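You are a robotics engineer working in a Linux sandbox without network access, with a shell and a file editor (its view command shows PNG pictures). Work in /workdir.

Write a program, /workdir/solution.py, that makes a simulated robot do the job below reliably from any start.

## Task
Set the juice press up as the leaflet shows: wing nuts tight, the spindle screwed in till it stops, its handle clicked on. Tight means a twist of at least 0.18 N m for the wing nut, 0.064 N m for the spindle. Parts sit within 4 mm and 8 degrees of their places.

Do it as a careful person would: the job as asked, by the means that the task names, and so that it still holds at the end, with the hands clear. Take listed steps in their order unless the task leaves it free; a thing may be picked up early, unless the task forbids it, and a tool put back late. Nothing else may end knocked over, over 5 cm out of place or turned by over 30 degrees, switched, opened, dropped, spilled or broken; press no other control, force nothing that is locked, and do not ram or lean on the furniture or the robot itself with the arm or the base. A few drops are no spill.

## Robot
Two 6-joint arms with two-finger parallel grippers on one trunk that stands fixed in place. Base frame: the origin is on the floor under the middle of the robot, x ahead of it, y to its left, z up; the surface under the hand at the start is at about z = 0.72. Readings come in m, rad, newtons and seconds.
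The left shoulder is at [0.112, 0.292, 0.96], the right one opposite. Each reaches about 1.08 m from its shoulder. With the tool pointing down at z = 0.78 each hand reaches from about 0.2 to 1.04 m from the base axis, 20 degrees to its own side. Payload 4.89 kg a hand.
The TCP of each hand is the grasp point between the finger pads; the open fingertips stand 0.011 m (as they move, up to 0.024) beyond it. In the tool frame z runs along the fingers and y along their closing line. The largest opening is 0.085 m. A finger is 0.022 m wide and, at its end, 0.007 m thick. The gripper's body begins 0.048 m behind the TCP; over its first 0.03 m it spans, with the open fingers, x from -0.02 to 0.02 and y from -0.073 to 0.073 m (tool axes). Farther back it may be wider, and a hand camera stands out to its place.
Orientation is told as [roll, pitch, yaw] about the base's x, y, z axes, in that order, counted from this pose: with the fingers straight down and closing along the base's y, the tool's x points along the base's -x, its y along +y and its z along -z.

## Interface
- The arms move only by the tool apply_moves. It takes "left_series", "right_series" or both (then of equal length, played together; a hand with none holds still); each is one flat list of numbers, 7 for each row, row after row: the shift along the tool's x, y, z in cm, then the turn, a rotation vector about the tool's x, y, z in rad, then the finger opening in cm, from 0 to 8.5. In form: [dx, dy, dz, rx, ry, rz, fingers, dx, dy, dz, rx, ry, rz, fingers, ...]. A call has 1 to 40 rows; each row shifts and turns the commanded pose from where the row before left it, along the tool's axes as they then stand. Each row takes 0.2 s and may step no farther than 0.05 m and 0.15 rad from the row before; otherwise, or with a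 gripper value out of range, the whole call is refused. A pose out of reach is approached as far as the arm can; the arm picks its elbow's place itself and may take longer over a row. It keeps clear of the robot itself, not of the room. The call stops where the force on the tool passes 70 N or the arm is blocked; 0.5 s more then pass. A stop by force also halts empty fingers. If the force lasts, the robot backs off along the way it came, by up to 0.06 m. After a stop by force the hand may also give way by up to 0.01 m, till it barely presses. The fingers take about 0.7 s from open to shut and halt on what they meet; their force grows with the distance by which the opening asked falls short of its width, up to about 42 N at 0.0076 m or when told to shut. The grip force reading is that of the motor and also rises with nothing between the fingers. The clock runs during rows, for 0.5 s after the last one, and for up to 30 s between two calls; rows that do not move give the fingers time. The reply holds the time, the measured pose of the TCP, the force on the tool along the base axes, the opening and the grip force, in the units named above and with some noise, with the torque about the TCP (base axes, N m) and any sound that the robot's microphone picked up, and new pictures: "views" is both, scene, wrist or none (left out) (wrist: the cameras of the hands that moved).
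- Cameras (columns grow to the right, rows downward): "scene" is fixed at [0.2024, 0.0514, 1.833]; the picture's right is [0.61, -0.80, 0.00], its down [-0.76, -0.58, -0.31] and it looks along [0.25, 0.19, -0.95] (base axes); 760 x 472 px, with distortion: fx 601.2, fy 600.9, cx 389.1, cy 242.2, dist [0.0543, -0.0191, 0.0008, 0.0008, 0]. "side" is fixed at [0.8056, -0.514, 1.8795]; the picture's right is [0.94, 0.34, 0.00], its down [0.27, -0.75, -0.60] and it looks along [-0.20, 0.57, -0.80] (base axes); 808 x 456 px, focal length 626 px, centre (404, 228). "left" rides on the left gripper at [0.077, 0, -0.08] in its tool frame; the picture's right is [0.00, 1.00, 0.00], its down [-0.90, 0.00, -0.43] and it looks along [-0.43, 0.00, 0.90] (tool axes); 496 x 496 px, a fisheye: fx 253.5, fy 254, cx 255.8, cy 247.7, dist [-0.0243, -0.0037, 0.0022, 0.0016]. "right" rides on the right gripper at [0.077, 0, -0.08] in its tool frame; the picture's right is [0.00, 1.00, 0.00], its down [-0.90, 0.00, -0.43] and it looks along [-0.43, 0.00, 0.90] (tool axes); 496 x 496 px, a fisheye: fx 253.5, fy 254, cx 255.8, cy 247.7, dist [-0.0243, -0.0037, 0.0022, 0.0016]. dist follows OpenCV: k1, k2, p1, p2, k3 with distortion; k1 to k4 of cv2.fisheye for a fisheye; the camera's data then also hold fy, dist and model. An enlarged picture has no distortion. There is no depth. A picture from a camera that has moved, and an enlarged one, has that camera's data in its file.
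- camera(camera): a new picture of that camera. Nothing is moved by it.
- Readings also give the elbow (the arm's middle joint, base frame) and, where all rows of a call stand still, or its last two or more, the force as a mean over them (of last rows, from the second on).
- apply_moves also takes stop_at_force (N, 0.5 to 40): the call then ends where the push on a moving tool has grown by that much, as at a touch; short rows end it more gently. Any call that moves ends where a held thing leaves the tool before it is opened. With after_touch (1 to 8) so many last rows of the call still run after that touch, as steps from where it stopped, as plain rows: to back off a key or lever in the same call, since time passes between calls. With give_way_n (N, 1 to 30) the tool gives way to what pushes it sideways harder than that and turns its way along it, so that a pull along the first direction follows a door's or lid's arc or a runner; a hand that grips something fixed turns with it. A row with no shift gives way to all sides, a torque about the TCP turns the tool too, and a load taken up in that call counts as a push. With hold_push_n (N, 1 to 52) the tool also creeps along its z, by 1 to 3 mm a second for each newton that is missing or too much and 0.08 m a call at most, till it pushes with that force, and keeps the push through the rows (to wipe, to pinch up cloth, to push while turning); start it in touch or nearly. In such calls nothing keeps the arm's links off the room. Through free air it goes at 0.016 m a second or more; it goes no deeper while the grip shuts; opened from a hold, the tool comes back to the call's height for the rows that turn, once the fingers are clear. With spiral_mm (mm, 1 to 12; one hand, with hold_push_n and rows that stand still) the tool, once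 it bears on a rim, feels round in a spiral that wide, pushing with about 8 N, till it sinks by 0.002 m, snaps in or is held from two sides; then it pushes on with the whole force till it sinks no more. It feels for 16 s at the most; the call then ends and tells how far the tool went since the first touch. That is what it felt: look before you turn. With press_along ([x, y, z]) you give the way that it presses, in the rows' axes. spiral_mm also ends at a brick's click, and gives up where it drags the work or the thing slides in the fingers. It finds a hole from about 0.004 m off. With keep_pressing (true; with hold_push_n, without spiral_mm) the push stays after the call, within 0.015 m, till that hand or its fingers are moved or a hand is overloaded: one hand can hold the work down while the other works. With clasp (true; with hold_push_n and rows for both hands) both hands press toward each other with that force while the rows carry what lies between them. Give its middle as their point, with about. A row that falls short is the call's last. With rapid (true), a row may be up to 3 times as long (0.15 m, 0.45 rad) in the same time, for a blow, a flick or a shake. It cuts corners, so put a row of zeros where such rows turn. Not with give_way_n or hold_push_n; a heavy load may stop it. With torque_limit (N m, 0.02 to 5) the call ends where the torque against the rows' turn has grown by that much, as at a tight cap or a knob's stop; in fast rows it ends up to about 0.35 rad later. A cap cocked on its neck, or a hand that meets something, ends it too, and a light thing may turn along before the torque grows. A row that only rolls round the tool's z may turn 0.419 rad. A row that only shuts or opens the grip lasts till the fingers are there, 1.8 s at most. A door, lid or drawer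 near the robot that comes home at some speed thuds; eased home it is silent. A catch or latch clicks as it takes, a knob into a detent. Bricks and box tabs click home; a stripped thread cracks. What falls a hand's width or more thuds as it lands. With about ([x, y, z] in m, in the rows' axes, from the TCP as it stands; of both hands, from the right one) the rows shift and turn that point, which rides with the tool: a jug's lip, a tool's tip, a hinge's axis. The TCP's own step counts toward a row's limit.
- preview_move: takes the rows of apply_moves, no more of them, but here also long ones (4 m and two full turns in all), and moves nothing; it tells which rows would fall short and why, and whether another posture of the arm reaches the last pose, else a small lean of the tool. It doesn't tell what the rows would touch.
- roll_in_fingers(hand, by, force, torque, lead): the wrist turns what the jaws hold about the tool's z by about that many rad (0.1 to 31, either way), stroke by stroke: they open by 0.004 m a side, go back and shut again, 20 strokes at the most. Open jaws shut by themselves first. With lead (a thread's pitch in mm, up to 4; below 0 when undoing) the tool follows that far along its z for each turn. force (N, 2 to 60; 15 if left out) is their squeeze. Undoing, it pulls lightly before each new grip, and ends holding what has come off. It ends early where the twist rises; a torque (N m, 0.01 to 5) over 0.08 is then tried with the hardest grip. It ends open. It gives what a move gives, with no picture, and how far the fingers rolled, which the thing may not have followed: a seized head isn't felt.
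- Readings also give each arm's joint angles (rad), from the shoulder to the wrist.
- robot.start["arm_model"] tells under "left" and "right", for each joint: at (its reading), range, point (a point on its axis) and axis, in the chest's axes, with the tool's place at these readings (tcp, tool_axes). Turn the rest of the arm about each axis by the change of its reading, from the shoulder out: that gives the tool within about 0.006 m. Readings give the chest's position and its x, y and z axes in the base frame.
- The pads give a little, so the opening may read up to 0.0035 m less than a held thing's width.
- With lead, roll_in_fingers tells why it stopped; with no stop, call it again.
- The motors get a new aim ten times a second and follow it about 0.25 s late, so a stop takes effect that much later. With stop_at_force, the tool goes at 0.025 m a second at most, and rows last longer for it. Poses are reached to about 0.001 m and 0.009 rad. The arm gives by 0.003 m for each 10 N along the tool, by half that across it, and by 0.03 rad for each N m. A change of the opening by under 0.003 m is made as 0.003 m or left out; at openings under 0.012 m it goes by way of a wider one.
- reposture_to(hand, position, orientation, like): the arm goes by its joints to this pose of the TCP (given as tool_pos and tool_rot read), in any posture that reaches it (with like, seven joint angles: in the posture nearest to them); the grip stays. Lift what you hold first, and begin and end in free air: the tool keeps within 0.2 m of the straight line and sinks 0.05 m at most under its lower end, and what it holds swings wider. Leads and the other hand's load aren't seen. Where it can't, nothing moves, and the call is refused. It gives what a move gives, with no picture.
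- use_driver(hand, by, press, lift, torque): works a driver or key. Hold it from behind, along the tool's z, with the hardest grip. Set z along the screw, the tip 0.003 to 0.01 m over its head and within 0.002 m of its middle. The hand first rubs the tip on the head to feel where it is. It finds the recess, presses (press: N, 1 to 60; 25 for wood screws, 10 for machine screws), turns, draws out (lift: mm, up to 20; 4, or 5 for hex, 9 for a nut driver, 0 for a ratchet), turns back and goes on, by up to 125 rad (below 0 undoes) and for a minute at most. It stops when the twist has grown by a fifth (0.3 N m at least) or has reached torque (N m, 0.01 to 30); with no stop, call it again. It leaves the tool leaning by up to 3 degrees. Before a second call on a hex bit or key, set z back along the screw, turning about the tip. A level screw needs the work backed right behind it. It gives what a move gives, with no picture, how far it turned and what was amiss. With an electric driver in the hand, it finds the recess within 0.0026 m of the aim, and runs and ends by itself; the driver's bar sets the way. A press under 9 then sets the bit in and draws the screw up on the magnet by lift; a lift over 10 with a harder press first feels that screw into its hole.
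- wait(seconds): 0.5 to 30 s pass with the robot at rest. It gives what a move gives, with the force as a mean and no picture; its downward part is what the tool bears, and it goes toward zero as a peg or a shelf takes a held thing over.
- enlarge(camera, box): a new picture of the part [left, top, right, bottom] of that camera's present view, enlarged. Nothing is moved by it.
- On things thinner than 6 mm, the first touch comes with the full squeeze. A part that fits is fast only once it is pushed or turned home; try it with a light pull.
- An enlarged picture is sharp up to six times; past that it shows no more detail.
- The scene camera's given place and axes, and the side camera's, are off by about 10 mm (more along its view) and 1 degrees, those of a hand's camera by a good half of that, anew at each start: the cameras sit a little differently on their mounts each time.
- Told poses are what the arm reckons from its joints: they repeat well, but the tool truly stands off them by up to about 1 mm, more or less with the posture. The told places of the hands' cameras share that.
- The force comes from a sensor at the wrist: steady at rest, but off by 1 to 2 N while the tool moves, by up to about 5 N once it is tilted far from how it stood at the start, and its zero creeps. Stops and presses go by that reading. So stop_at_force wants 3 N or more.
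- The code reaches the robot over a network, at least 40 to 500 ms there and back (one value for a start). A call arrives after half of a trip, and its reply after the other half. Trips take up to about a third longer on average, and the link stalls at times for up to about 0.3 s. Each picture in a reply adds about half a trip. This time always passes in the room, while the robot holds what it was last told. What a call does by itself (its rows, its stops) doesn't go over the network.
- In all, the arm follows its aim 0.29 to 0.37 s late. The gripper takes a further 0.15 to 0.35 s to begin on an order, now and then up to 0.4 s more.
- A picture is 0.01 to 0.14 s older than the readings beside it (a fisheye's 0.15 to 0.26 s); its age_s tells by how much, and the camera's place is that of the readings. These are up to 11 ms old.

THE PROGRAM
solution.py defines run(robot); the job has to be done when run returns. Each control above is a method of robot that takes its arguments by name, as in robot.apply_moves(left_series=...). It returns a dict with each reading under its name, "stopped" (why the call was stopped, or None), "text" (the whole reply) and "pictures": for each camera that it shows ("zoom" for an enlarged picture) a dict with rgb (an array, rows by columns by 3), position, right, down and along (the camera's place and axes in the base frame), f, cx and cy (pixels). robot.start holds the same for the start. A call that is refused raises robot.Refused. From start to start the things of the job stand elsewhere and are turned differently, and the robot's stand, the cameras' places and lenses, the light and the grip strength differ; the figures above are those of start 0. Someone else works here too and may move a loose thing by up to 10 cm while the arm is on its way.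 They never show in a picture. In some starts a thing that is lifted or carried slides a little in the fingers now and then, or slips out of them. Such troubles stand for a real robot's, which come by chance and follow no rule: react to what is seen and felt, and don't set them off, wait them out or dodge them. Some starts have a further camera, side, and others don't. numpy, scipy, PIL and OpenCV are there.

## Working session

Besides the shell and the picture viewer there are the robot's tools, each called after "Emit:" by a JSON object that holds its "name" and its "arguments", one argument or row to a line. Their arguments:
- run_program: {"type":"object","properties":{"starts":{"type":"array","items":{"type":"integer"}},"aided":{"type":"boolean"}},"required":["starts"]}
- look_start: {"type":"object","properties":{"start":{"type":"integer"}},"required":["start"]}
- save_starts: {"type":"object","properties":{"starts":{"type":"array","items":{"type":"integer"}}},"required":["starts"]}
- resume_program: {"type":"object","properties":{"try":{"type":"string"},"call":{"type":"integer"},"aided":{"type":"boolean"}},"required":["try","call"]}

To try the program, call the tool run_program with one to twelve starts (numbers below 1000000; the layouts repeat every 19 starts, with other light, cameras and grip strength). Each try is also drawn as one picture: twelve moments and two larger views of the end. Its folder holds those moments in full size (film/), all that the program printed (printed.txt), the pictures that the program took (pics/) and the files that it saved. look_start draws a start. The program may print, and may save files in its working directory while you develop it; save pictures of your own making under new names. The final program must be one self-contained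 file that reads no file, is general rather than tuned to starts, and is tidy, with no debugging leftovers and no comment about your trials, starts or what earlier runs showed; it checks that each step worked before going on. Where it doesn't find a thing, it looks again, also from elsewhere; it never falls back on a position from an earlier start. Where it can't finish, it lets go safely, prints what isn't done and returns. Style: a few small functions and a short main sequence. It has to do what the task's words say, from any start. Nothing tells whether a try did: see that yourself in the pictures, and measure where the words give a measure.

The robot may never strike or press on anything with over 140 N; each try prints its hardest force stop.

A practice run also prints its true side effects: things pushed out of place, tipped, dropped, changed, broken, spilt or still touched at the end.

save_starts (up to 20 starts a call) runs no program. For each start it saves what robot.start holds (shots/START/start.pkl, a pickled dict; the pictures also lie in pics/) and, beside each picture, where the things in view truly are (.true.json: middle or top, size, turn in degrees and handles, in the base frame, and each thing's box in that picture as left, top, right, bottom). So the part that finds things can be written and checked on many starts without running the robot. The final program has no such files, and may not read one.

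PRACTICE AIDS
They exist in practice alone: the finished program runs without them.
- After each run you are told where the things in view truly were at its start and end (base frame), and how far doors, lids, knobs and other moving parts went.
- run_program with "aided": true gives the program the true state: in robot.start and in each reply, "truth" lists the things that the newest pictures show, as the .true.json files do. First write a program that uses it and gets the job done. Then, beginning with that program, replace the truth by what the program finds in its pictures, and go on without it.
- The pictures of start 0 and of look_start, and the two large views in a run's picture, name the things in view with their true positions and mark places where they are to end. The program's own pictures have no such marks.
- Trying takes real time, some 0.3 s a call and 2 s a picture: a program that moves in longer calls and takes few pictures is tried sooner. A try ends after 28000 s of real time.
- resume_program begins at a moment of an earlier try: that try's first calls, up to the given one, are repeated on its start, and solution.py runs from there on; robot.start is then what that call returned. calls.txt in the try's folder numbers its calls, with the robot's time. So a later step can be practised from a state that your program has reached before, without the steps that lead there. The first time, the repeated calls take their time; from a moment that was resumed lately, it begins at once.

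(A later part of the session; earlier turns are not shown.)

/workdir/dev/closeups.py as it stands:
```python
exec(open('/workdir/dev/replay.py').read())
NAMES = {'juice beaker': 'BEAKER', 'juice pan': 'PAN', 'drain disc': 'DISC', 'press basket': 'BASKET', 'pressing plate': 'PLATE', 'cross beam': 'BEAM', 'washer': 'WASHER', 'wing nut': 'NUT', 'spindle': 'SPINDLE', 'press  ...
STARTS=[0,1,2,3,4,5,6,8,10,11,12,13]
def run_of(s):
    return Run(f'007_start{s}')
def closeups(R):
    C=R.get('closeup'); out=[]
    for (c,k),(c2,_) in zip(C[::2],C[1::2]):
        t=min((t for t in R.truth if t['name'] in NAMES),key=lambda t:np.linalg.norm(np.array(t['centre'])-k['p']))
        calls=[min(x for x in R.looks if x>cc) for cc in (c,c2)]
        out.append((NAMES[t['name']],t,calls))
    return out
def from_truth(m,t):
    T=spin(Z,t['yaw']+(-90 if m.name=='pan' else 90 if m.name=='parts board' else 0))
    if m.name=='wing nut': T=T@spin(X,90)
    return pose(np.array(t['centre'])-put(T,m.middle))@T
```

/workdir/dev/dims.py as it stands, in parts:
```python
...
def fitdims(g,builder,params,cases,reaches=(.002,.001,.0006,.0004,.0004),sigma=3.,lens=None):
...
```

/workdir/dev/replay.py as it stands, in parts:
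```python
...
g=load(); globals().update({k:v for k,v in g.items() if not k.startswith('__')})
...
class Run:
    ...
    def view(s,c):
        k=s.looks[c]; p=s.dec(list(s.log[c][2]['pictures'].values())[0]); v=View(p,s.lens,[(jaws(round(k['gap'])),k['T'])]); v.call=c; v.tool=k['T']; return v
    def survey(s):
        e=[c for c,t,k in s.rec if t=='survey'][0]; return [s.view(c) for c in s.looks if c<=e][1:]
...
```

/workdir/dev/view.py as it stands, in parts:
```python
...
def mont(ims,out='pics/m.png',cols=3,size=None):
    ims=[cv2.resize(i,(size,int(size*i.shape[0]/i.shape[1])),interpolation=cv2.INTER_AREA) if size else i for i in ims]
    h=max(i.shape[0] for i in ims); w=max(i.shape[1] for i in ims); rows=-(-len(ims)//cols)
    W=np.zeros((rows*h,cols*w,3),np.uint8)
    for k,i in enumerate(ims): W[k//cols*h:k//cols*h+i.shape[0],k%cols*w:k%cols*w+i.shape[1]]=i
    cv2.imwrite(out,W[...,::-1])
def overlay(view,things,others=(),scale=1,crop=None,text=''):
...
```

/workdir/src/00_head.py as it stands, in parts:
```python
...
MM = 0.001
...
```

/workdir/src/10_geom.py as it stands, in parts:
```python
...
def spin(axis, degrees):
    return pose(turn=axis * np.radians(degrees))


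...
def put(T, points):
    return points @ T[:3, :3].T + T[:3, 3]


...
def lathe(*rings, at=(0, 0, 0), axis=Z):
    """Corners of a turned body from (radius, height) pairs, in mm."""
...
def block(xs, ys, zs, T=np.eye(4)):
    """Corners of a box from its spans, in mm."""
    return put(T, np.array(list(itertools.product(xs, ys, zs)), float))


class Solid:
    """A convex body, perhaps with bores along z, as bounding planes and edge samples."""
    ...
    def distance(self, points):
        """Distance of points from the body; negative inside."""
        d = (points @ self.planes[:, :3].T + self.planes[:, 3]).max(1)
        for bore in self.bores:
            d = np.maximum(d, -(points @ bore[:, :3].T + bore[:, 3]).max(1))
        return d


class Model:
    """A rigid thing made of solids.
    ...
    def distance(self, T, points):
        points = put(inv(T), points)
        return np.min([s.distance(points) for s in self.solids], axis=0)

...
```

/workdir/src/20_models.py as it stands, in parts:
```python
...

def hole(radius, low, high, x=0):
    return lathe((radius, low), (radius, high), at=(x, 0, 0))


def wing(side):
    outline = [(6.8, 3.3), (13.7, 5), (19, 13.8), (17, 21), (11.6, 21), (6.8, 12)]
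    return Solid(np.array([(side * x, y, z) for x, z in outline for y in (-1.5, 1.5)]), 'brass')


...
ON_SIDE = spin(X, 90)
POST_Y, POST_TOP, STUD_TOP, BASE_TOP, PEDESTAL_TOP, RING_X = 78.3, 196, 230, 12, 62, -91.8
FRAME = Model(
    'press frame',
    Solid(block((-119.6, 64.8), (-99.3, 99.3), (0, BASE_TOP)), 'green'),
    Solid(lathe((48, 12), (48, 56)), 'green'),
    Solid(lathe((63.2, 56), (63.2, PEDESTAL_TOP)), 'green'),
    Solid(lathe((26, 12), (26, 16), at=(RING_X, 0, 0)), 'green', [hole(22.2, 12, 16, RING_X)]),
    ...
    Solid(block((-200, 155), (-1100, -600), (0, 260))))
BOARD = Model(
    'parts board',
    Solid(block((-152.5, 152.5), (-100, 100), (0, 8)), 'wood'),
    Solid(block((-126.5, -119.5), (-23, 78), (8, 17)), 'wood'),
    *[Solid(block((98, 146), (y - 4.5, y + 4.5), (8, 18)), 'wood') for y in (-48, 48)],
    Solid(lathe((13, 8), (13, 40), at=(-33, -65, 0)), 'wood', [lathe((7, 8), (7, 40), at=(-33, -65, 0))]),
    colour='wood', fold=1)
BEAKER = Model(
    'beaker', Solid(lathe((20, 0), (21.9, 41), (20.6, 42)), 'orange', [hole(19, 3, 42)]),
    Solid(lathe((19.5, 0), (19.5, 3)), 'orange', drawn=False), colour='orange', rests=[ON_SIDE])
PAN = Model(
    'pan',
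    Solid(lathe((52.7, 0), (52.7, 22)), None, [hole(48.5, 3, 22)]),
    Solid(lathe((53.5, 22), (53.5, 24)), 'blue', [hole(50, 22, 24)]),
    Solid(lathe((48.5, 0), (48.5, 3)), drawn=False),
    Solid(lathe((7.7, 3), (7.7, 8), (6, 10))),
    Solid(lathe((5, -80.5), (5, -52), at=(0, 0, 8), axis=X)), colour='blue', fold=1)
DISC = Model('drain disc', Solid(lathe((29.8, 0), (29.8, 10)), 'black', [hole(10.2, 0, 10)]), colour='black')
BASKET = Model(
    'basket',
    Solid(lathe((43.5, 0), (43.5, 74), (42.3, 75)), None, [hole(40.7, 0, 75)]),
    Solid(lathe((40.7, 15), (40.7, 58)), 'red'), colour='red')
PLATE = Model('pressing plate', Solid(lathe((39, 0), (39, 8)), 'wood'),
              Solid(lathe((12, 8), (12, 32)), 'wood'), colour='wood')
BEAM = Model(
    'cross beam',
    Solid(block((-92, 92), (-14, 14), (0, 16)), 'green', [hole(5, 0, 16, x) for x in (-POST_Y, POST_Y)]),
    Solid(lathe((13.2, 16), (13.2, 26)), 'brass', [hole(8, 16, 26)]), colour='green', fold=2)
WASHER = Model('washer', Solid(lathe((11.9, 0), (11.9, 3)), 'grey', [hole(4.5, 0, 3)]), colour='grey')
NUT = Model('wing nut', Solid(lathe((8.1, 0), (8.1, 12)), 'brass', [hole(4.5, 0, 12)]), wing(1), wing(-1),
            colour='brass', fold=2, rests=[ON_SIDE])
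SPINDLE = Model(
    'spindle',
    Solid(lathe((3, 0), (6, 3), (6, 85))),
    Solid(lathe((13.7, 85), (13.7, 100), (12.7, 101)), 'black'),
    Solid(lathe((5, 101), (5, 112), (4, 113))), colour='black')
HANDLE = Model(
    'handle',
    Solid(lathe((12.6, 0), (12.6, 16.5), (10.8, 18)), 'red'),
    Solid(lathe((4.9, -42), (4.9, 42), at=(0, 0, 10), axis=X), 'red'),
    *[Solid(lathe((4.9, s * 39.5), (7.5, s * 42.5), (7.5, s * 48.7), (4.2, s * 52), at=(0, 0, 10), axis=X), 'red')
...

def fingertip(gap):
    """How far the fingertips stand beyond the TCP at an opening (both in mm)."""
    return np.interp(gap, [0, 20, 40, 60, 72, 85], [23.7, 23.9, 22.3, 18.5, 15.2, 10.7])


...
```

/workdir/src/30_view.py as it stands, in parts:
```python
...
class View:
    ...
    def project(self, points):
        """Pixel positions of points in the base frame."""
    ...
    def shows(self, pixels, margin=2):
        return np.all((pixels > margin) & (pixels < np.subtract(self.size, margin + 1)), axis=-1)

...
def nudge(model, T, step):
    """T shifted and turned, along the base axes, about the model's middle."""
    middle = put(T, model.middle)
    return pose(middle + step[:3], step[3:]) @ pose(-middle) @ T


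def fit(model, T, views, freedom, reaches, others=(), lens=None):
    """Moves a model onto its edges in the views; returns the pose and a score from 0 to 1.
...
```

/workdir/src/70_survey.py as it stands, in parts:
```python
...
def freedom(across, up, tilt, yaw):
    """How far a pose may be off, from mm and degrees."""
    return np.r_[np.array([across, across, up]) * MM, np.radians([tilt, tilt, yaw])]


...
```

View /workdir/pics/m.png

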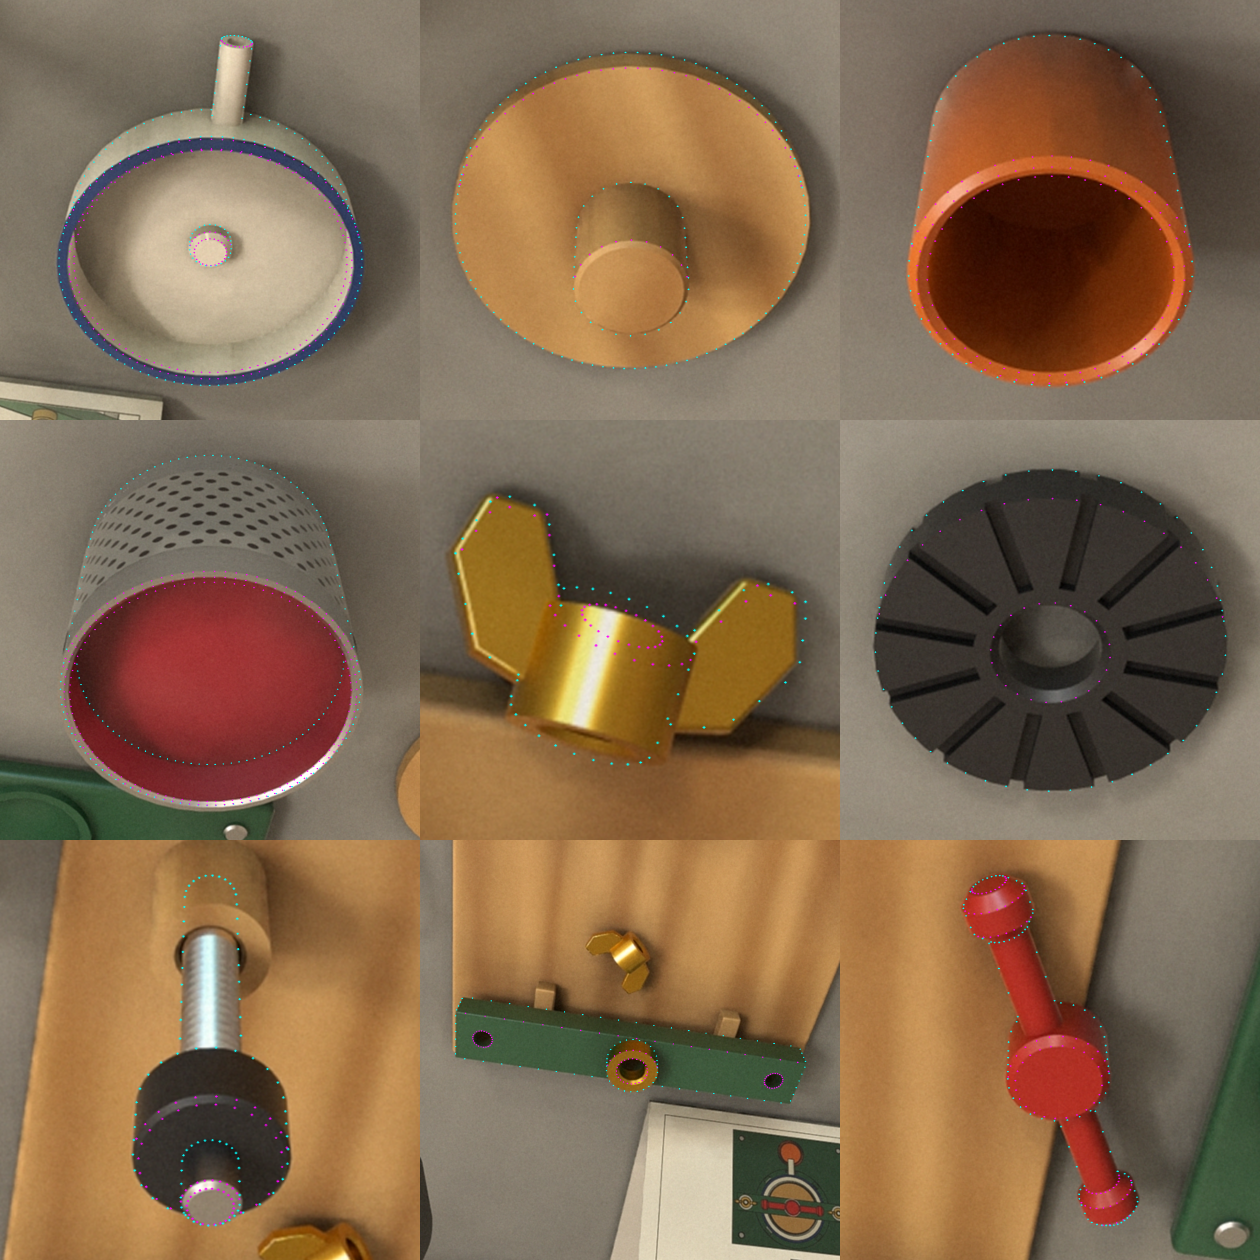

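```bash
cd /workdir && cat dev/dims.py; sed -n 1,47p dev/meas1.py | cut -c1-260
```

```text
"""fit numeric dims: builder(**params)->Model ; cases = [(T, views, freedom, others)]"""
import numpy as np
def fitdims(g,builder,params,cases,reaches=(.002,.001,.0006,.0004,.0004),sigma=3.,lens=None):
    CH=g['ConvexHull']; names=list(params); p=dict(params)
    for reach in reaches:
        hulls=[]
        def rec(c): hulls.append(CH(c)); return hulls[-1]
        g['ConvexHull']=rec; M=builder(**p); D=[]
        for n in names:
            it=iter(hulls); g['ConvexHull']=lambda c: next(it)
            for e in (1e-4,-1e-4):
                it=iter(hulls); q=dict(p); q[n]+=e; M2=builder(**q)
                if len(M2.edges)==len(M.edges): break
            D.append((M2.edges[:,:3]-M.edges[:,:3])/e)
        g['ConvexHull']=CH; D=np.array(D)
        key={tuple(e[:6]):i for i,e in enumerate(M.edges)}
        for rep in range(2):
            n=len(names)+6*len(cases)+6; H=np.zeros((n,n)); b=np.zeros(n); sc=[]
            for ci,c in enumerate(cases):
                c[0],s=g['fit'](M,c[0],c[1],c[2],[reach],c[3],lens=lens); sc.append(round(float(s),2)); T=c[0]
                for v in c[1]:
                    t=g['Trace'](M,T,v,reach,c[3])
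                    if not len(t.edges): continue
                    gap,sup=t.match(T); idx=[key[tuple(e[:6])] for e in t.edges]
                    J=np.zeros((len(gap),n))
                    for k in range(len(names)):
                        J[:,k]=((v.project(g['put'](T,t.edges[:,:3]+D[k][idx]*.01))-t.pixels)*t.across).sum(1)/.01
                    for k in range(6):
                        J[:,len(names)+6*ci+k]=t.shifts(g['nudge'](M,T,np.eye(6)[k]*1e-5))/1e-5
                        if lens:
                            e0=lens.error; s=np.eye(6)[k]*1e-5; lens.error=e0@g['pose'](s[:3],s[3:]); J[:,n-6+k]=t.shifts(T)/1e-5; lens.error=e0
                    w=sup*t.weight/t.spread**2/4
                    H+=J.T*w@J; b+=J.T*w@gap
            pr=np.r_[[sigma]*len(names),np.concatenate([np.array(c[2])+1e-7 for c in cases]),[.005]*3+[.01]*3]
            C=np.linalg.inv(H+np.diag(pr**-2.)); x=C@b
            for k,nm in enumerate(names): p[nm]+=x[k]*1.3
            M=builder(**p)
            break
    print(M.name,sc,{n:'%.2f±%.2f'%(p[n],np.sqrt(C[k,k])) for k,n in enumerate(names)})
    for c in cases: print('   ',(c[0][:3,3]*1000).round(1),np.degrees(g['turn_of'](c[0])).round(1))
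    return M
import sys,pickle,time; sys.path.insert(0,'dev')
from view import *
from dims import fitdims
G=load(); globals().update(G)
L=pickle.load(open('runs/003_start0/log.pkl','rb'))
lens=Lens(L[0][2])
x=np.array([1.41,-.39,6.27,-3.9,11.6,4.9])/1000; lens.error=pose(x[:3],x[3:])
V=[View(l[2],lens) for l in L[:25]]
def frame(x0=-119,x1=64,hy=98,pr=63,pz0=56,pz=62,rx=-92,ro=26,ri=22.7,rz=15,bx0=-106,bx1=52,by=85,br=4.6,bz=14,px=-59,py=8.5,pegz=72,l0=55,l1=62,lw=6,lz=70,cr=12.5,cz=22,cz2=26,PY=78,PT=195,ST=230,colr=44,postr=8,sr=4):
    return Model('frame',Solid(block((x0,x1),(-hy,hy),(0,10)),'green'),Solid(lathe((colr,10),(colr,pz0)),'green'),Solid(lathe((pr,pz0),(pr,pz)),'green'),
    Solid(lathe((ro,10),(ro,rz),at=(rx,0,0)),'green',[hole(ri,10,rz,rx)]),
    *[Solid(lathe((br,10),(br,bz),at=(x,y,0))) for x in (bx0,bx1) for y in (-by,by)],
    *[Solid(lathe((2,pz),(2,pegz),at=(px,y,0))) for y in (-py,py)],
    *[Solid(block((l0,l1),(-lw,lw),(pz,lz),spin(Z,a)),'green') for a in (45,135,225,315)],
    *[Solid(lathe(*rings,at=(0,y,0)),colour) for y in (-PY,PY) for colour,*rings in (('green',(cr,10),(cr,cz),(9,cz2)),(None,(postr,cz2),(postr,PT)),(None,(sr,PT),(sr,ST-1.5),(2.8,ST)))])
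import inspect
def go(b,cases,**k): return fitdims(G,b,{n:float(p.default) for n,p in inspect.signature(b).parameters.items()},cases,**k)
flat=[.004,.004,1e-5,1e-5,1e-5,.1]; rnd=[.004,.004,1e-5,1e-5,1e-5,1e-5]
out=[]
def show(M,cases,n=2):
    for c in cases:
        for v in c[1][:n]: out.append(overlay(v,[(M,c[0])],scale=1,crop=330))
if __name__=='__main__':
    c=[[pose((.5745,.2622,.72)),[V[i] for i in (1,3,5,7,9,0,2,4,6,8)],flat,[]]]
    M=go(frame,c,lens=lens); print(lens.error[:3,3]*1000,turn_of(lens.error)*1000); FR=[(M,c[0][0])]
    sv=[V[i] for i in (1,3,5,7,9)]
    def beaker(r0=19.5,z0=2,r=21.5,z1=41,r2=20.5,H=42,ri=18.5): return Model('beaker',Solid(lathe((r0,0),(r,z0),(r,z1),(r2,H)),'orange',[hole(ri,3,H)]))
    c=[[pose((.422,.456,.72)),[V[10],V[11]],rnd,[]]]; show(go(beaker,c),c)
    def basket(r=43,z1=74,r2=42,H=75,ri=40,zf=57,rb=42): return Model('basket',Solid(lathe((rb,0),(r,z1),(r2,H)),None,[hole(ri,0,H)]),Solid(lathe((ri,15),(ri,zf)),'red'))
    c=[[pose((.324,.316,.72)),[V[12],V[13]],rnd,[]]]; show(go(basket,c),c)
    def disc(r=29.5,H=10,ri=10): return Model('disc',Solid(lathe((r,0),(r,H)),'black',[hole(ri,0,H)]))
    c=[[pose((.379,.183,.72)),[V[14],V[15]],rnd,[]]]; show(go(disc,c),c)
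    def washer(r=11.5,H=3,ri=4.3): return Model('washer',Solid(lathe((r,0),(r,H)),'grey',[hole(ri,0,H)]))
    c=[[pose((.445,y,.737)),[V[16],V[17]],rnd,[]] for y in(.017,.082)]; show(go(washer,c),c[:1])
    def spindle(r=6,z0=85,z1=100,R=13.5,R2=12.5,rp=5,H=113): return Model('spindle',Solid(lathe((r,32),(r,z0))),Solid(lathe((R,z0),(R,z1),(R2,z1+1)),'black'),Solid(lathe((rp,z1+1),(rp,H-1),(rp-1,H))))
    c=[[pose((.535,-.043,.728)),[V[18],V[19],V[20]],rnd,[]]]; show(go(spindle,c),c)
    def nut(r=8,H=12.5,x0=7,z0=3,x1=13.5,z1=4.5,x2=19,z2=15,x3=17,z3=21,x4=11.5,z4=21,x5=6,t=1.5):
        return Model('nut',Solid(lathe((r,0),(r,H)),'brass',[hole(4.5,0,H)]),*[Solid(np.array([(s*x,y,z) for x,z in [(x0,z0),(x1,z1),(x2,z2),(x3,z3),(x4,z4),(x5,H)] for y in (-t,t)]),'brass') for s in(1,-1)])
    lie=lambda p,yaw: pose(p)@spin(Z,yaw)@spin(X,90)@pose((0,0,-.0105))
    c=[[lie((.563,-.079,.736),1),[V[20],V[18],V[19]],flat,[]],[lie((.68,.162,.728),125),[V[22],V[1],V[5],V[7],V[9]],flat,[]]]; M=go(nut,c); show(M,c[:1],3); show(M,c[1:],1)
    def handle(R=12.5,z1=16.5,R2=10.8,H=18,r=5,zc=9,x0=39,x1=42,x2=48,x3=52,rk=7.5,re=4): return Model('handle',Solid(lathe((R,0),(R,z1),(R2,H)),'red'),Solid(lathe((r,-42),(r,42),at=(0,0,zc),axis=X),'red'),*[Solid(lathe((r,s*x0),(rk,s*x1),(rk,s*x2),(re,s*x3),a
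    c=[[pose((.678,.264,.72))@spin(Z,69),[V[23],V[5],V[7],V[1],V[9]],flat,[]]]; show(go(handle,c),c)
    def pan(r=52.7,R=53.5,Ri=50,ri=48.5,z1=22,H=24,rp=7.7,zp=10,rs=5,zs=8,xs=80.5,zf=3): return Model('pan',Solid(lathe((r,0),(r,z1)),'white',[hole(ri,zf,z1)]),Solid(lathe((R,z1),(R,H)),'blue',[hole(Ri,z1,H)]),Solid(lathe((48.5,0),(48.5,zf)),drawn=False),Solid
    c=[[pose((.624,.44,.72))@spin(Z,109),[V[24],V[3],V[7],V[1],V[5]],flat,FR]]; show(go(pan,c),c)
    def beam(hx=92,hy=14,H=16,rh=5,hp=78,rb=13,H2=26,ri=8): return Model('beam',Solid(block((-hx,hx),(-hy,hy),(0,H)),'green',[hole(rh,0,H,x) for x in(-hp,hp)]),Solid(lathe((rb,H),(rb,H2)),'brass',[hole(ri,H,H2)]))
    c=[[pose((.69,.022,.738))@spin(Z,-90),[V[21],V[3],V[5],V[9]],flat,FR]]; show(go(beam,c),c)
    mont(out,cols=5)
```

```bash
cd /workdir && cat > dev/meas3.py <<'EOF'
exec(open('/workdir/dev/closeups.py').read())
from dims import fitdims
import inspect
def go(b,cases,**k):
    import io,contextlib
    f=io.StringIO()
    with contextlib.redirect_stdout(f): M=fitdims(g,b,{n:float(p.default) for n,p in inspect.signature(b).parameters.items()},cases,**k)
    print(f.getvalue().split('\n')[0]); return M
RS=[run_of(s) for s in (0,3,5,8,10,12)]
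flat=freedom(4,0,0,6); rnd=freedom(4,0,0,0); out=[]
def cases(name,free,ok=lambda t:t['tilt'] in(0,90),n=8,survey=True):
    cs=[]
    for R in RS:
        S=R.survey() if survey else []
        for nm,t,calls in closeups(R):
            if nm==name and ok(t):
                m=g[nm]; T=from_truth(m,t)
                if nm=='PAN': T=nudge(m,T,np.r_[0,0,0,0,0,np.pi])
                T[2,3]+=t['foot_top_z'][0]-.72+R.F[2,3]-put(T,m.corners)[:,2].min()
                V=[R.view(c) for c in calls]+[v for v in S if v.shows(v.project(put(T,m.middle)),40)]
                T,s=fit(m,T,V,free,np.array([3,2,1])*MM,[(FRAME,R.F)])
                cs.append([T,V,free,[(FRAME,R.F)]])
    return cs[:n]
if __name__=='__main__':
    def beaker(r0=20,z0=3,r=21.9,z1=41,r2=20.6,ri=19): return Model('beaker',Solid(lathe((r0,0),(r,z0),(r,z1),(r2,42)),'orange',[hole(ri,3,42)]))
    go(beaker,cases('BEAKER',rnd))
    def basket(r=43.5,z1=74,r2=42.3,ri=40.7,zf=58,rb=43): return Model('basket',Solid(lathe((rb,0),(r,z1),(r2,75)),None,[hole(ri,0,75)]),Solid(lathe((ri,15),(ri,zf)),'red'))
    go(basket,cases('BASKET',rnd))
    def disc(r=29.8,H=10,ri=10): return Model('disc',Solid(lathe((r,0),(r,H)),'black',[hole(ri,0,H)]))
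    go(disc,cases('DISC',rnd))
    def washer(r=11.9,H=3,ri=4.5): return Model('washer',Solid(lathe((r,0),(r,H)),'grey',[hole(ri,0,H)]))
    go(washer,cases('WASHER',rnd,survey=False))
    def plate(r=39,H=8,rk=12,z1=31,r2=11,H2=32): return Model('plate',Solid(lathe((r,0),(r,H)),'wood'),Solid(lathe((rk,H),(rk,z1),(r2,H2)),'wood'))
    go(plate,cases('PLATE',rnd))
    def spindle(r=6,z0=85,z1=100,R=13.7,R2=12.7,rp=5,H=113): return Model('spindle',Solid(lathe((r,32),(r,z0))),Solid(lathe((R,z0),(R,z1),(R2,z1+1)),'black'),Solid(lathe((rp,z1+1),(rp,H-1),(rp-1,H))))
    go(spindle,cases('SPINDLE',rnd))
    def nut(r=8.1,H=12,z0=3.3,x1=13.7,z1=5,x2=19,z2=13.8,x3=17,z3=21,x4=11.6,z4=21,x5=6.8,t=1.5,ri=4.5):
        return Model('nut',Solid(lathe((r,0),(r,H)),'brass',[hole(ri,0,H)]),*[Solid(np.array([(s*x,y,z) for x,z in [(6.8,z0),(x1,z1),(x2,z2),(x3,z3),(x4,z4),(x5,H)] for y in (-t,t)]),'brass') for s in(1,-1)])
    c=cases('NUT',freedom(4,.5,3,5),n=12,survey=False); M=go(nut,c)
    mont([overlay(k[1][1],[(M,k[0])],scale=2,crop=315) for k in c],cols=4)
    def handle(R=12.6,z1=16.5,R2=10.8,H=18,r=4.9,zc=10,x0=39.5,x1=42.5,x2=48.7,x3=52,rk=7.5,re=4.2): return Model('handle',Solid(lathe((R,0),(R,z1),(R2,H)),'red'),Solid(lathe((r,-42),(r,42),at=(0,0,zc),axis=X),'red'),*[Solid(lathe((r,s*x0),(rk,s*x1),(rk,s*x2),(re,s*x3),at=(0,0,zc),axis=X),'red') for s in(-1,1)])
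    go(handle,cases('HANDLE',flat))
    def pan(r=52.7,R=53.5,Ri=50,ri=48.5,z1=22,H=24,rp=7.7,zp=10,rs=5,zs=8,xs=80.5,zf=3,rq=6): return Model('pan',Solid(lathe((r,0),(r,z1)),None,[hole(ri,zf,z1)]),Solid(lathe((R,z1),(R,H)),'blue',[hole(Ri,z1,H)]),Solid(lathe((48.5,0),(48.5,zf)),drawn=False),Solid(lathe((rp,zf),(rp,zp-2),(rq,zp))),Solid(lathe((rs,-xs),(rs,-52),at=(0,0,zs),axis=X)))
    go(pan,cases('PAN',flat))
    def beam(hx=92,hy=14,H=16,rh=5,hp=78.3,rb=13.2,H2=26,ri=8): return Model('beam',Solid(block((-hx,hx),(-hy,hy),(0,H)),'green',[hole(rh,0,H,x) for x in(-hp,hp)]),Solid(lathe((rb,H),(rb,H2)),'brass',[hole(ri,H,H2)]))
    go(beam,cases('BEAM',flat))
    def board(hx=152.5,hy=100,r0=-126.5,r1=-119.5,ry0=-23,ry1=78,b0=98,b1=146,by=48,bw=4.5,sx=-33,sy=-65,sr=13,sh=40,si=7):
        return Model('board',Solid(block((-hx,hx),(-hy,hy),(0,8)),'wood'),Solid(block((r0,r1),(ry0,ry1),(8,17)),'wood'),*[Solid(block((b0,b1),(y-bw,y+bw),(8,18)),'wood') for y in(-by,by)],Solid(lathe((sr,8),(sr,sh),at=(sx,sy,0)),'wood',[lathe((si,8),(si,sh),at=(sx,sy,0))]))
    cs=[]
    for R in RS[:4]:
        t=[t for t in R.truth if t['name']=='parts board'][0]; T=from_truth(BOARD,t)
        cs.append([T,[R.view(c) for c in list(R.looks)[1:]],flat,[]]); cs[-1][1]=[v for v in cs[-1][1] if BOARD.distance(T,R.looks[v.call]['point'][None])[0]<.1]
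    M=go(board,cs,reaches=(.004,.003,.002,.001,.0006,.0004)); pickle.dump(cs[1][0],open('/tmp/b.pkl','wb'))
    mont([overlay(v,[(M,cs[1][0])]) for v in cs[1][1][:8]],out='pics/m2.png',cols=4,size=320)
EOF
time python dev/meas3.py
```

```text
beaker [0.52, 0.49, 0.46, 0.5, 0.51, 0.55] {'r0': '19.33±0.37', 'z0': '4.39±0.23', 'r': '22.04±0.02', 'z1': '41.71±0.08', 'r2': '20.68±0.03', 'ri': '19.01±0.02'}
basket [0.53, 0.37, 0.51, 0.59, 0.57, 0.42] {'r': '43.28±0.06', 'z1': '69.68±0.34', 'r2': '41.06±0.02', 'ri': '40.96±0.02', 'zf': '58.84±0.10', 'rb': '43.56±0.05'}
disc [0.68, 0.61, 0.63, 0.59, 0.62, 0.66] {'r': '30.04±0.02', 'H': '10.42±0.07', 'ri': '10.31±0.04'}
washer [0.8, 0.81, 0.76, 0.8, 0.76, 0.82, 0.81, 0.83] {'r': '12.10±0.02', 'H': '3.43±0.08', 'ri': '4.53±0.03'}
plate [0.67, 0.66, 0.61, 0.63, 0.59, 0.66] {'r': '40.07±0.02', 'H': '8.11±0.05', 'rk': '12.13±0.04', 'z1': '26.08±1.94', 'r2': '11.91±0.04', 'H2': '30.77±0.10'}
spindle [0.68, 0.65, 0.65, 0.65, 0.68, 0.69] {'r': '5.82±0.05', 'z0': '85.98±0.23', 'z1': '99.52±0.10', 'R': '13.74±0.11', 'R2': '14.01±0.03', 'rp': '5.00±0.03', 'H': '113.56±0.08'}
nut [0.76, 0.7, 0.54, 0.63, 0.67, 0.71, 0.74, 0.69, 0.82, 0.71, 0.63] {'r': '8.44±0.05', 'H': '12.11±0.05', 'z0': '3.52±0.18', 'x1': '13.78±0.11', 'z1': '5.24±0.11', 'x2': '18.74±0.07', 'z2': '14.16±0.14', 'x3': '16.87±0.10', 'z3': '20.92±0.09', 'x4': '11.21±0.09', 'z4': '20.90±0.09', 'x5': '6.75±0.08', 't': '1.69±0.07', 'ri': '4.89±0.13'}
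handle [0.66, 0.66, 0.45, 0.62, 0.64] {'R': '12.99±0.03', 'z1': '16.08±0.13', 'R2': '11.11±0.05', 'H': '18.71±0.14', 'r': '4.73±0.03', 'zc': '10.08±0.07', 'x0': '40.17±0.07', 'x1': '43.19±0.06', 'x2': '49.26±0.06', 'x3': '52.17±0.06', 'rk': '7.74±0.04', 're': '4.54±0.13'}
pan [0.71, 0.71, 0.68, 0.76, 0.76, 0.74] {'r': '54.54±0.01', 'R': '54.68±0.01', 'Ri': '50.66±0.02', 'ri': '50.64±0.02', 'z1': '23.86±0.03', 'H': '23.82±0.03', 'rp': '6.59±0.11', 'zp': '8.65±0.18', 'rs': '5.25±0.03', 'zs': '8.83±0.12', 'xs': '81.49±0.06', 'zf': '1.92±0.23', 'rq': '6.60±0.07'}
beam [0.67, 0.59] {'hx': '92.19±0.07', 'hy': '13.97±0.04', 'H': '15.80±0.11', 'rh': '4.64±0.07', 'hp': '78.42±0.10', 'rb': '12.98±0.05', 'H2': '26.28±0.16', 'ri': '8.05±0.11'}
board [0.41, 0.39, 0.48, 0.41] {'hx': '152.35±0.04', 'hy': '99.80±0.03', 'r0': '-126.60±0.06', 'r1': '-118.79±0.06', 'ry0': '-16.41±0.13', 'ry1': '80.07±0.09', 'b0': '97.26±0.10', 'b1': '148.59±0.20', 'by': '50.10±0.04', 'bw': '4.88±0.05', 'sx': '-32.81±0.08', 'sy': '-64.78±0.05', 'sr': '12.97±0.05', 'sh': '40.70±0.20', 'si': '7.60±0.07'}
real	0m52.361s
user	0m53.289s
sys	0m1.624s
```

View /workdir/pics/m.png

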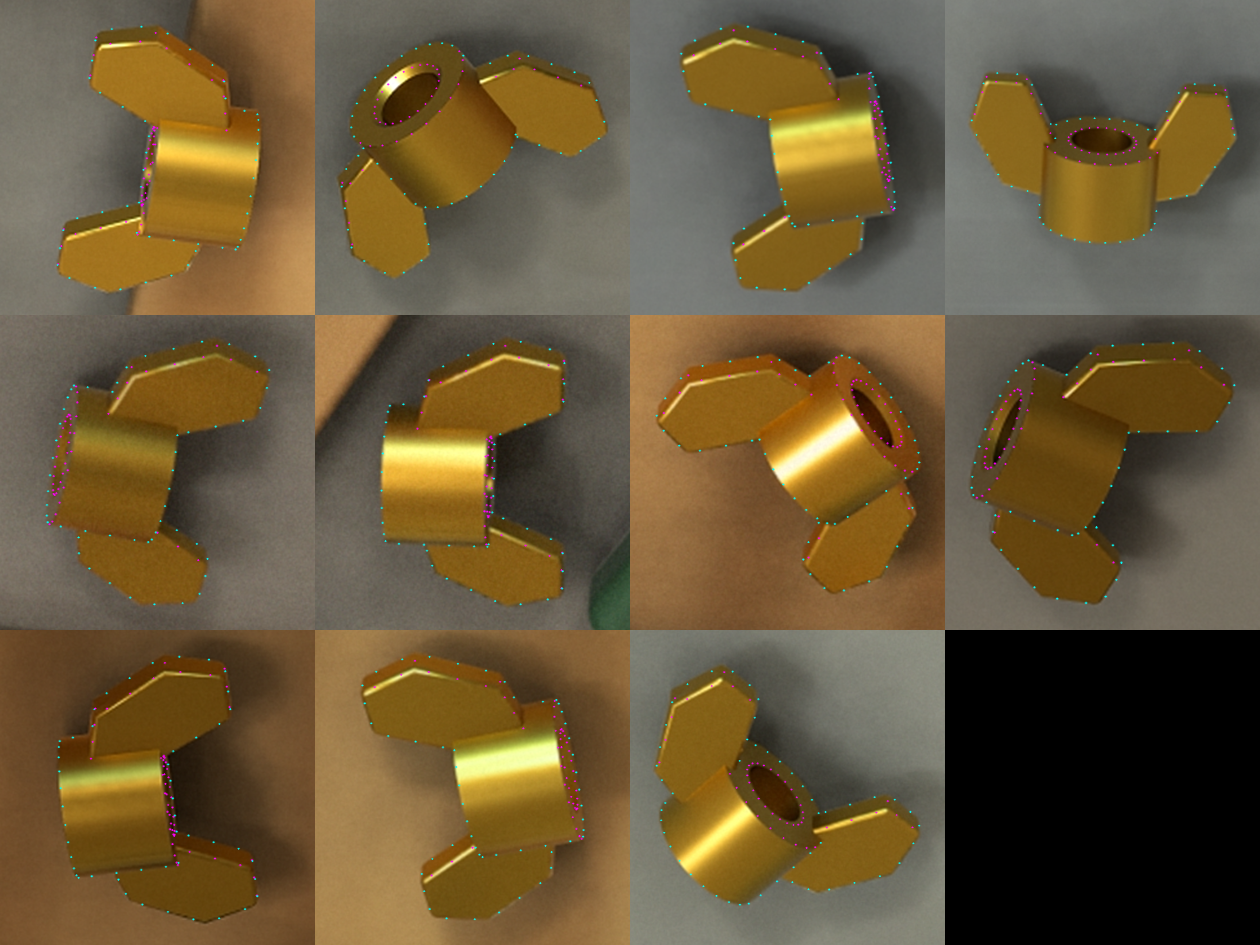

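View /workdir/pics/m2.png

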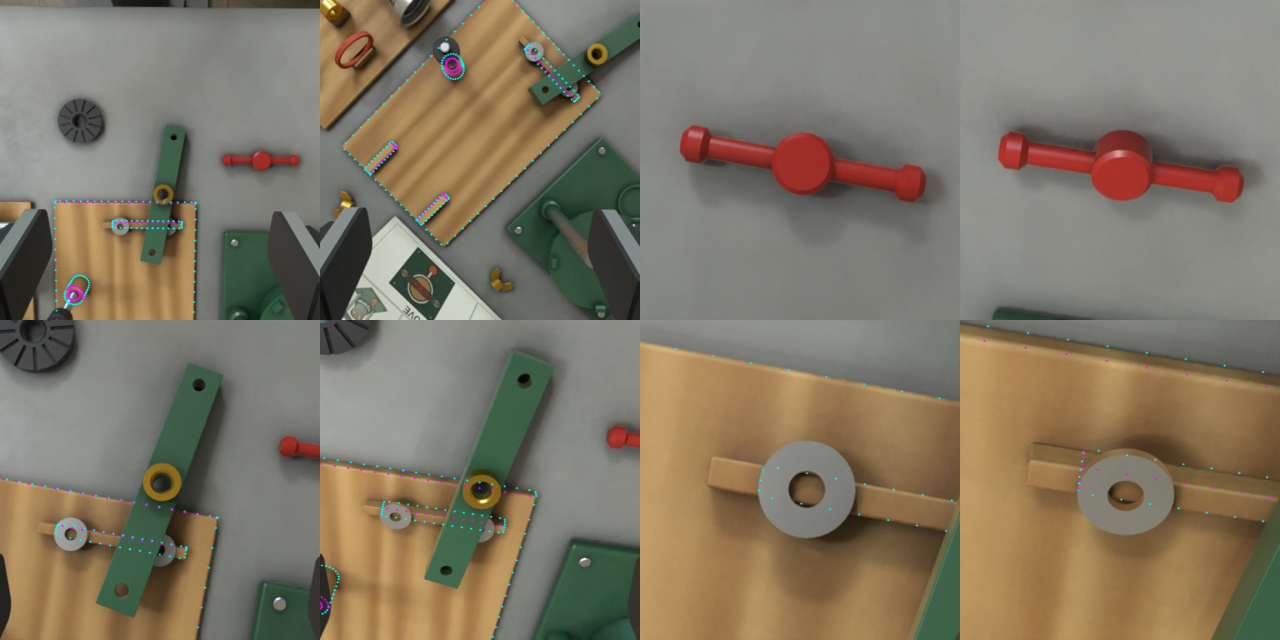

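```bash
cd /workdir && python - <<'EOF'
p='src/20_models.py'; s=open(p).read()
a=s.index("BOARD = Model("); b=s.index("def fingertip")
s=s[:a]+'''BOARD = Model(
    'parts board',
    Solid(block((-152.4, 152.4), (-99.8, 99.8), (0, 8)), 'wood'),
    Solid(block((-126.6, -118.8), (-29, 84), (8, 17)), 'wood'),
    *[Solid(block((97.3, 148), (y - 5, y + 5), (8, 18)), 'wood') for y in (-50, 50)],
    Solid(lathe((13, 8), (13, 40.5), at=(-32.8, -64.8, 0)), 'wood', [hole(7.6, 8, 40.5, -32.8, -64.8)]),
    colour='wood', fold=1)
BEAKER = Model(
    'beaker', Solid(lathe((19.5, 0), (22, 4), (22, 41), (20.8, 42)), 'orange', [hole(19, 3, 42)]),
    Solid(lathe((19.4, 0), (19.4, 3)), 'orange', drawn=False), colour='orange', rests=[ON_SIDE])
PAN = Model(
    'pan',
    Solid(lathe((54.6, 0), (54.6, 21.5)), None, [hole(50.6, 3, 21.5)]),
    Solid(lathe((54.7, 21.5), (54.7, 23.9)), 'blue', [hole(50.6, 21.5, 23.9)]),
    Solid(lathe((50.6, 0), (50.6, 3)), drawn=False),
    Solid(lathe((7.7, 3), (7.7, 7.5), (6.4, 9))),
    Solid(lathe((5.2, -81.5), (5.2, -54), at=(0, 0, 8.8), axis=X)), colour='blue', fold=1)
DISC = Model('drain disc', Solid(lathe((30, 0), (30, 10.2)), 'black', [hole(10.2, 0, 10.2)]), colour='black')
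BASKET = Model(
    'basket',
    Solid(lathe((43.6, 0), (43.6, 74), (42.6, 75)), None, [hole(41, 0, 75)]),
    Solid(lathe((41, 15), (41, 58.7)), 'red'), colour='red', rests=[ON_SIDE])
PLATE = Model('pressing plate', Solid(lathe((40, 0), (40, 8)), 'wood'),
              Solid(lathe((12.1, 8), (12.1, 30.3), (11, 31.5)), 'wood'), colour='wood')
BEAM = Model(
    'cross beam',
    Solid(block((-92.2, 92.2), (-14, 14), (0, 16)), 'green', [hole(4.7, 0, 16, x) for x in (-POST_Y, POST_Y)]),
    Solid(lathe((13, 16), (13, 26.2)), 'brass', [hole(8, 16, 26.2)]), colour='green', fold=2)
WASHER = Model('washer', Solid(lathe((12.05, 0), (12.05, 3.2)), 'grey', [hole(4.5, 0, 3.2)]), colour='grey')
NUT = Model('wing nut', Solid(lathe((8.4, 0), (8.4, 12)), 'brass', [hole(4.6, 0, 12)]), wing(1), wing(-1),
            colour='brass', fold=2, rests=[ON_SIDE])
SPINDLE = Model(
    'spindle',
    Solid(lathe((3, 0), (5.9, 3), (5.9, 86))),
    Solid(lathe((14, 86), (14, 99.6)), 'black'),
    Solid(lathe((5, 99.6), (5, 112.5), (4, 113.5))), colour='black')
HANDLE = Model(
    'handle',
    Solid(lathe((13, 0), (13, 16.2), (11.1, 18.4)), 'red'),
    Solid(lathe((4.75, -42), (4.75, 42), at=(0, 0, 10), axis=X), 'red'),
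    *[Solid(lathe((4.75, s * 40.2), (7.7, s * 43.2), (7.7, s * 49.2), (4.5, s * 52.2), at=(0, 0, 10), axis=X), 'red')
      for s in (-1, 1)], colour='red', fold=2)


'''+s[b:]
s=s.replace('''def hole(radius, low, high, x=0):
    return lathe((radius, low), (radius, high), at=(x, 0, 0))''','''def hole(radius, low, high, x=0, y=0):
    return lathe((radius, low), (radius, high), at=(x, y, 0))''')
s=s.replace("[(6.8, 3.3), (13.7, 5), (19, 13.8), (17, 21), (11.6, 21), (6.8, 12)]","[(6.8, 3.5), (13.8, 5.2), (18.8, 14.1), (16.9, 20.9), (11.2, 20.9), (6.8, 12)]").replace("for y in (-1.5, 1.5)","for y in (-1.7, 1.7)")
open(p,'w').write(s)
EOF
cat > /tmp/t.py <<'EOF'
exec(open('/workdir/dev/meas3.py').read().split("if __name__")[0])
def frame(x0=-119.6,x1=64.8,hy=99.3,B=12,pr=63.2,pz0=56,pz=62,rx=-91.8,ro=26,ri=22.2,rz=16,bx0=-106.9,bx1=52.2,by=85.4,br=4.6,bz=14,px=-59.6,py=8.6,pegz=70.8,pegr=2,l0=55,l1=62.3,lw=6,lz=70.7,cr=13.1,cz=26.8,PY=78.3,PT=196,ST=230,colr=48,postr=8,sr=3.85):
    return Model('frame',Solid(block((x0,x1),(-hy,hy),(0,B)),'green'),Solid(lathe((colr,B),(colr,pz0)),'green'),Solid(lathe((pr,pz0),(pr,pz)),'green'),
    Solid(lathe((ro,B),(ro,rz),at=(rx,0,0)),'green',[hole(ri,B,rz,rx)]),
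    *[Solid(lathe((br,B),(br,bz),at=(x,y,0))) for x in (bx0,bx1) for y in (-by,by)],
    *[Solid(lathe((pegr,pz),(pegr,pegz),at=(px,y,0))) for y in (-py,py)],
    *[Solid(block((l0,l1),(-lw,lw),(pz,lz),spin(Z,a)),'green') for a in (45,135,225,315)],
    *[Solid(lathe(*rings,at=(0,y,0)),colour) for y in (-PY,PY) for colour,*rings in (('green',(cr,B),(cr,cz)),(None,(postr,cz),(postr,PT)),(None,(sr,PT),(sr,ST-1),(3.2,ST)))])
cs=[[R.F,R.survey(),flat,[]] for R in RS]
M=go(frame,cs,reaches=(.001,.0006,.0004,.0004))
v=RS[1].survey()[3]; w=RS[1].survey()[7]; F=cs[1][0]
ims=[]
for vv in (v,w):
  for p in ((-75,0,40),(42,42,66)):
    u=vv.project(put(F,np.array(p)*MM)); im=overlay(vv,[(M,F)],scale=4)[max(int(u[1]*4)-200,0):,max(int(u[0]*4)-200,0):][:400,:400]; ims.append(im)
    ims.append(cv2.resize(vv.rgb,None,fx=4,fy=4,interpolation=cv2.INTER_CUBIC)[max(int(u[1]*4)-200,0):,max(int(u[0]*4)-200,0):][:400,:400].astype(float).__mul__(1.6).clip(0,255).astype(np.uint8))
mont(ims,cols=4,size=320)
EOF
time python /tmp/t.py
```

```text
frame [0.59, 0.53, 0.5, 0.56, 0.61, 0.54] {'x0': '-119.01±0.04', 'x1': '64.99±0.06', 'hy': '98.96±0.03', 'B': '11.53±0.07', 'pr': '63.03±0.02', 'pz0': '56.71±0.10', 'pz': '62.16±0.06', 'rx': '-91.42±0.04', 'ro': '25.89±0.03', 'ri': '21.98±0.05', 'rz': '15.86±0.09', 'bx0': '-106.50±0.05', 'bx1': '52.21±0.06', 'by': '85.26±0.04', 'br': '4.54±0.03', 'bz': '14.06±0.11', 'px': '-59.31±0.06', 'py': '8.50±0.06', 'pegz': '70.85±0.14', 'pegr': '1.87±0.04', 'l0': '55.07±0.07', 'l1': '62.11±0.05', 'lw': '6.05±0.05', 'lz': '70.61±0.11', 'cr': '13.09±0.04', 'cz': '27.33±0.13', 'PY': '78.18±0.02', 'PT': '196.02±0.06', 'ST': '229.73±0.06', 'colr': '47.21±0.09', 'postr': '7.86±0.02', 'sr': '3.82±0.02'}
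real	0m30.851s
user	0m35.491s
sys	0m0.554s
```

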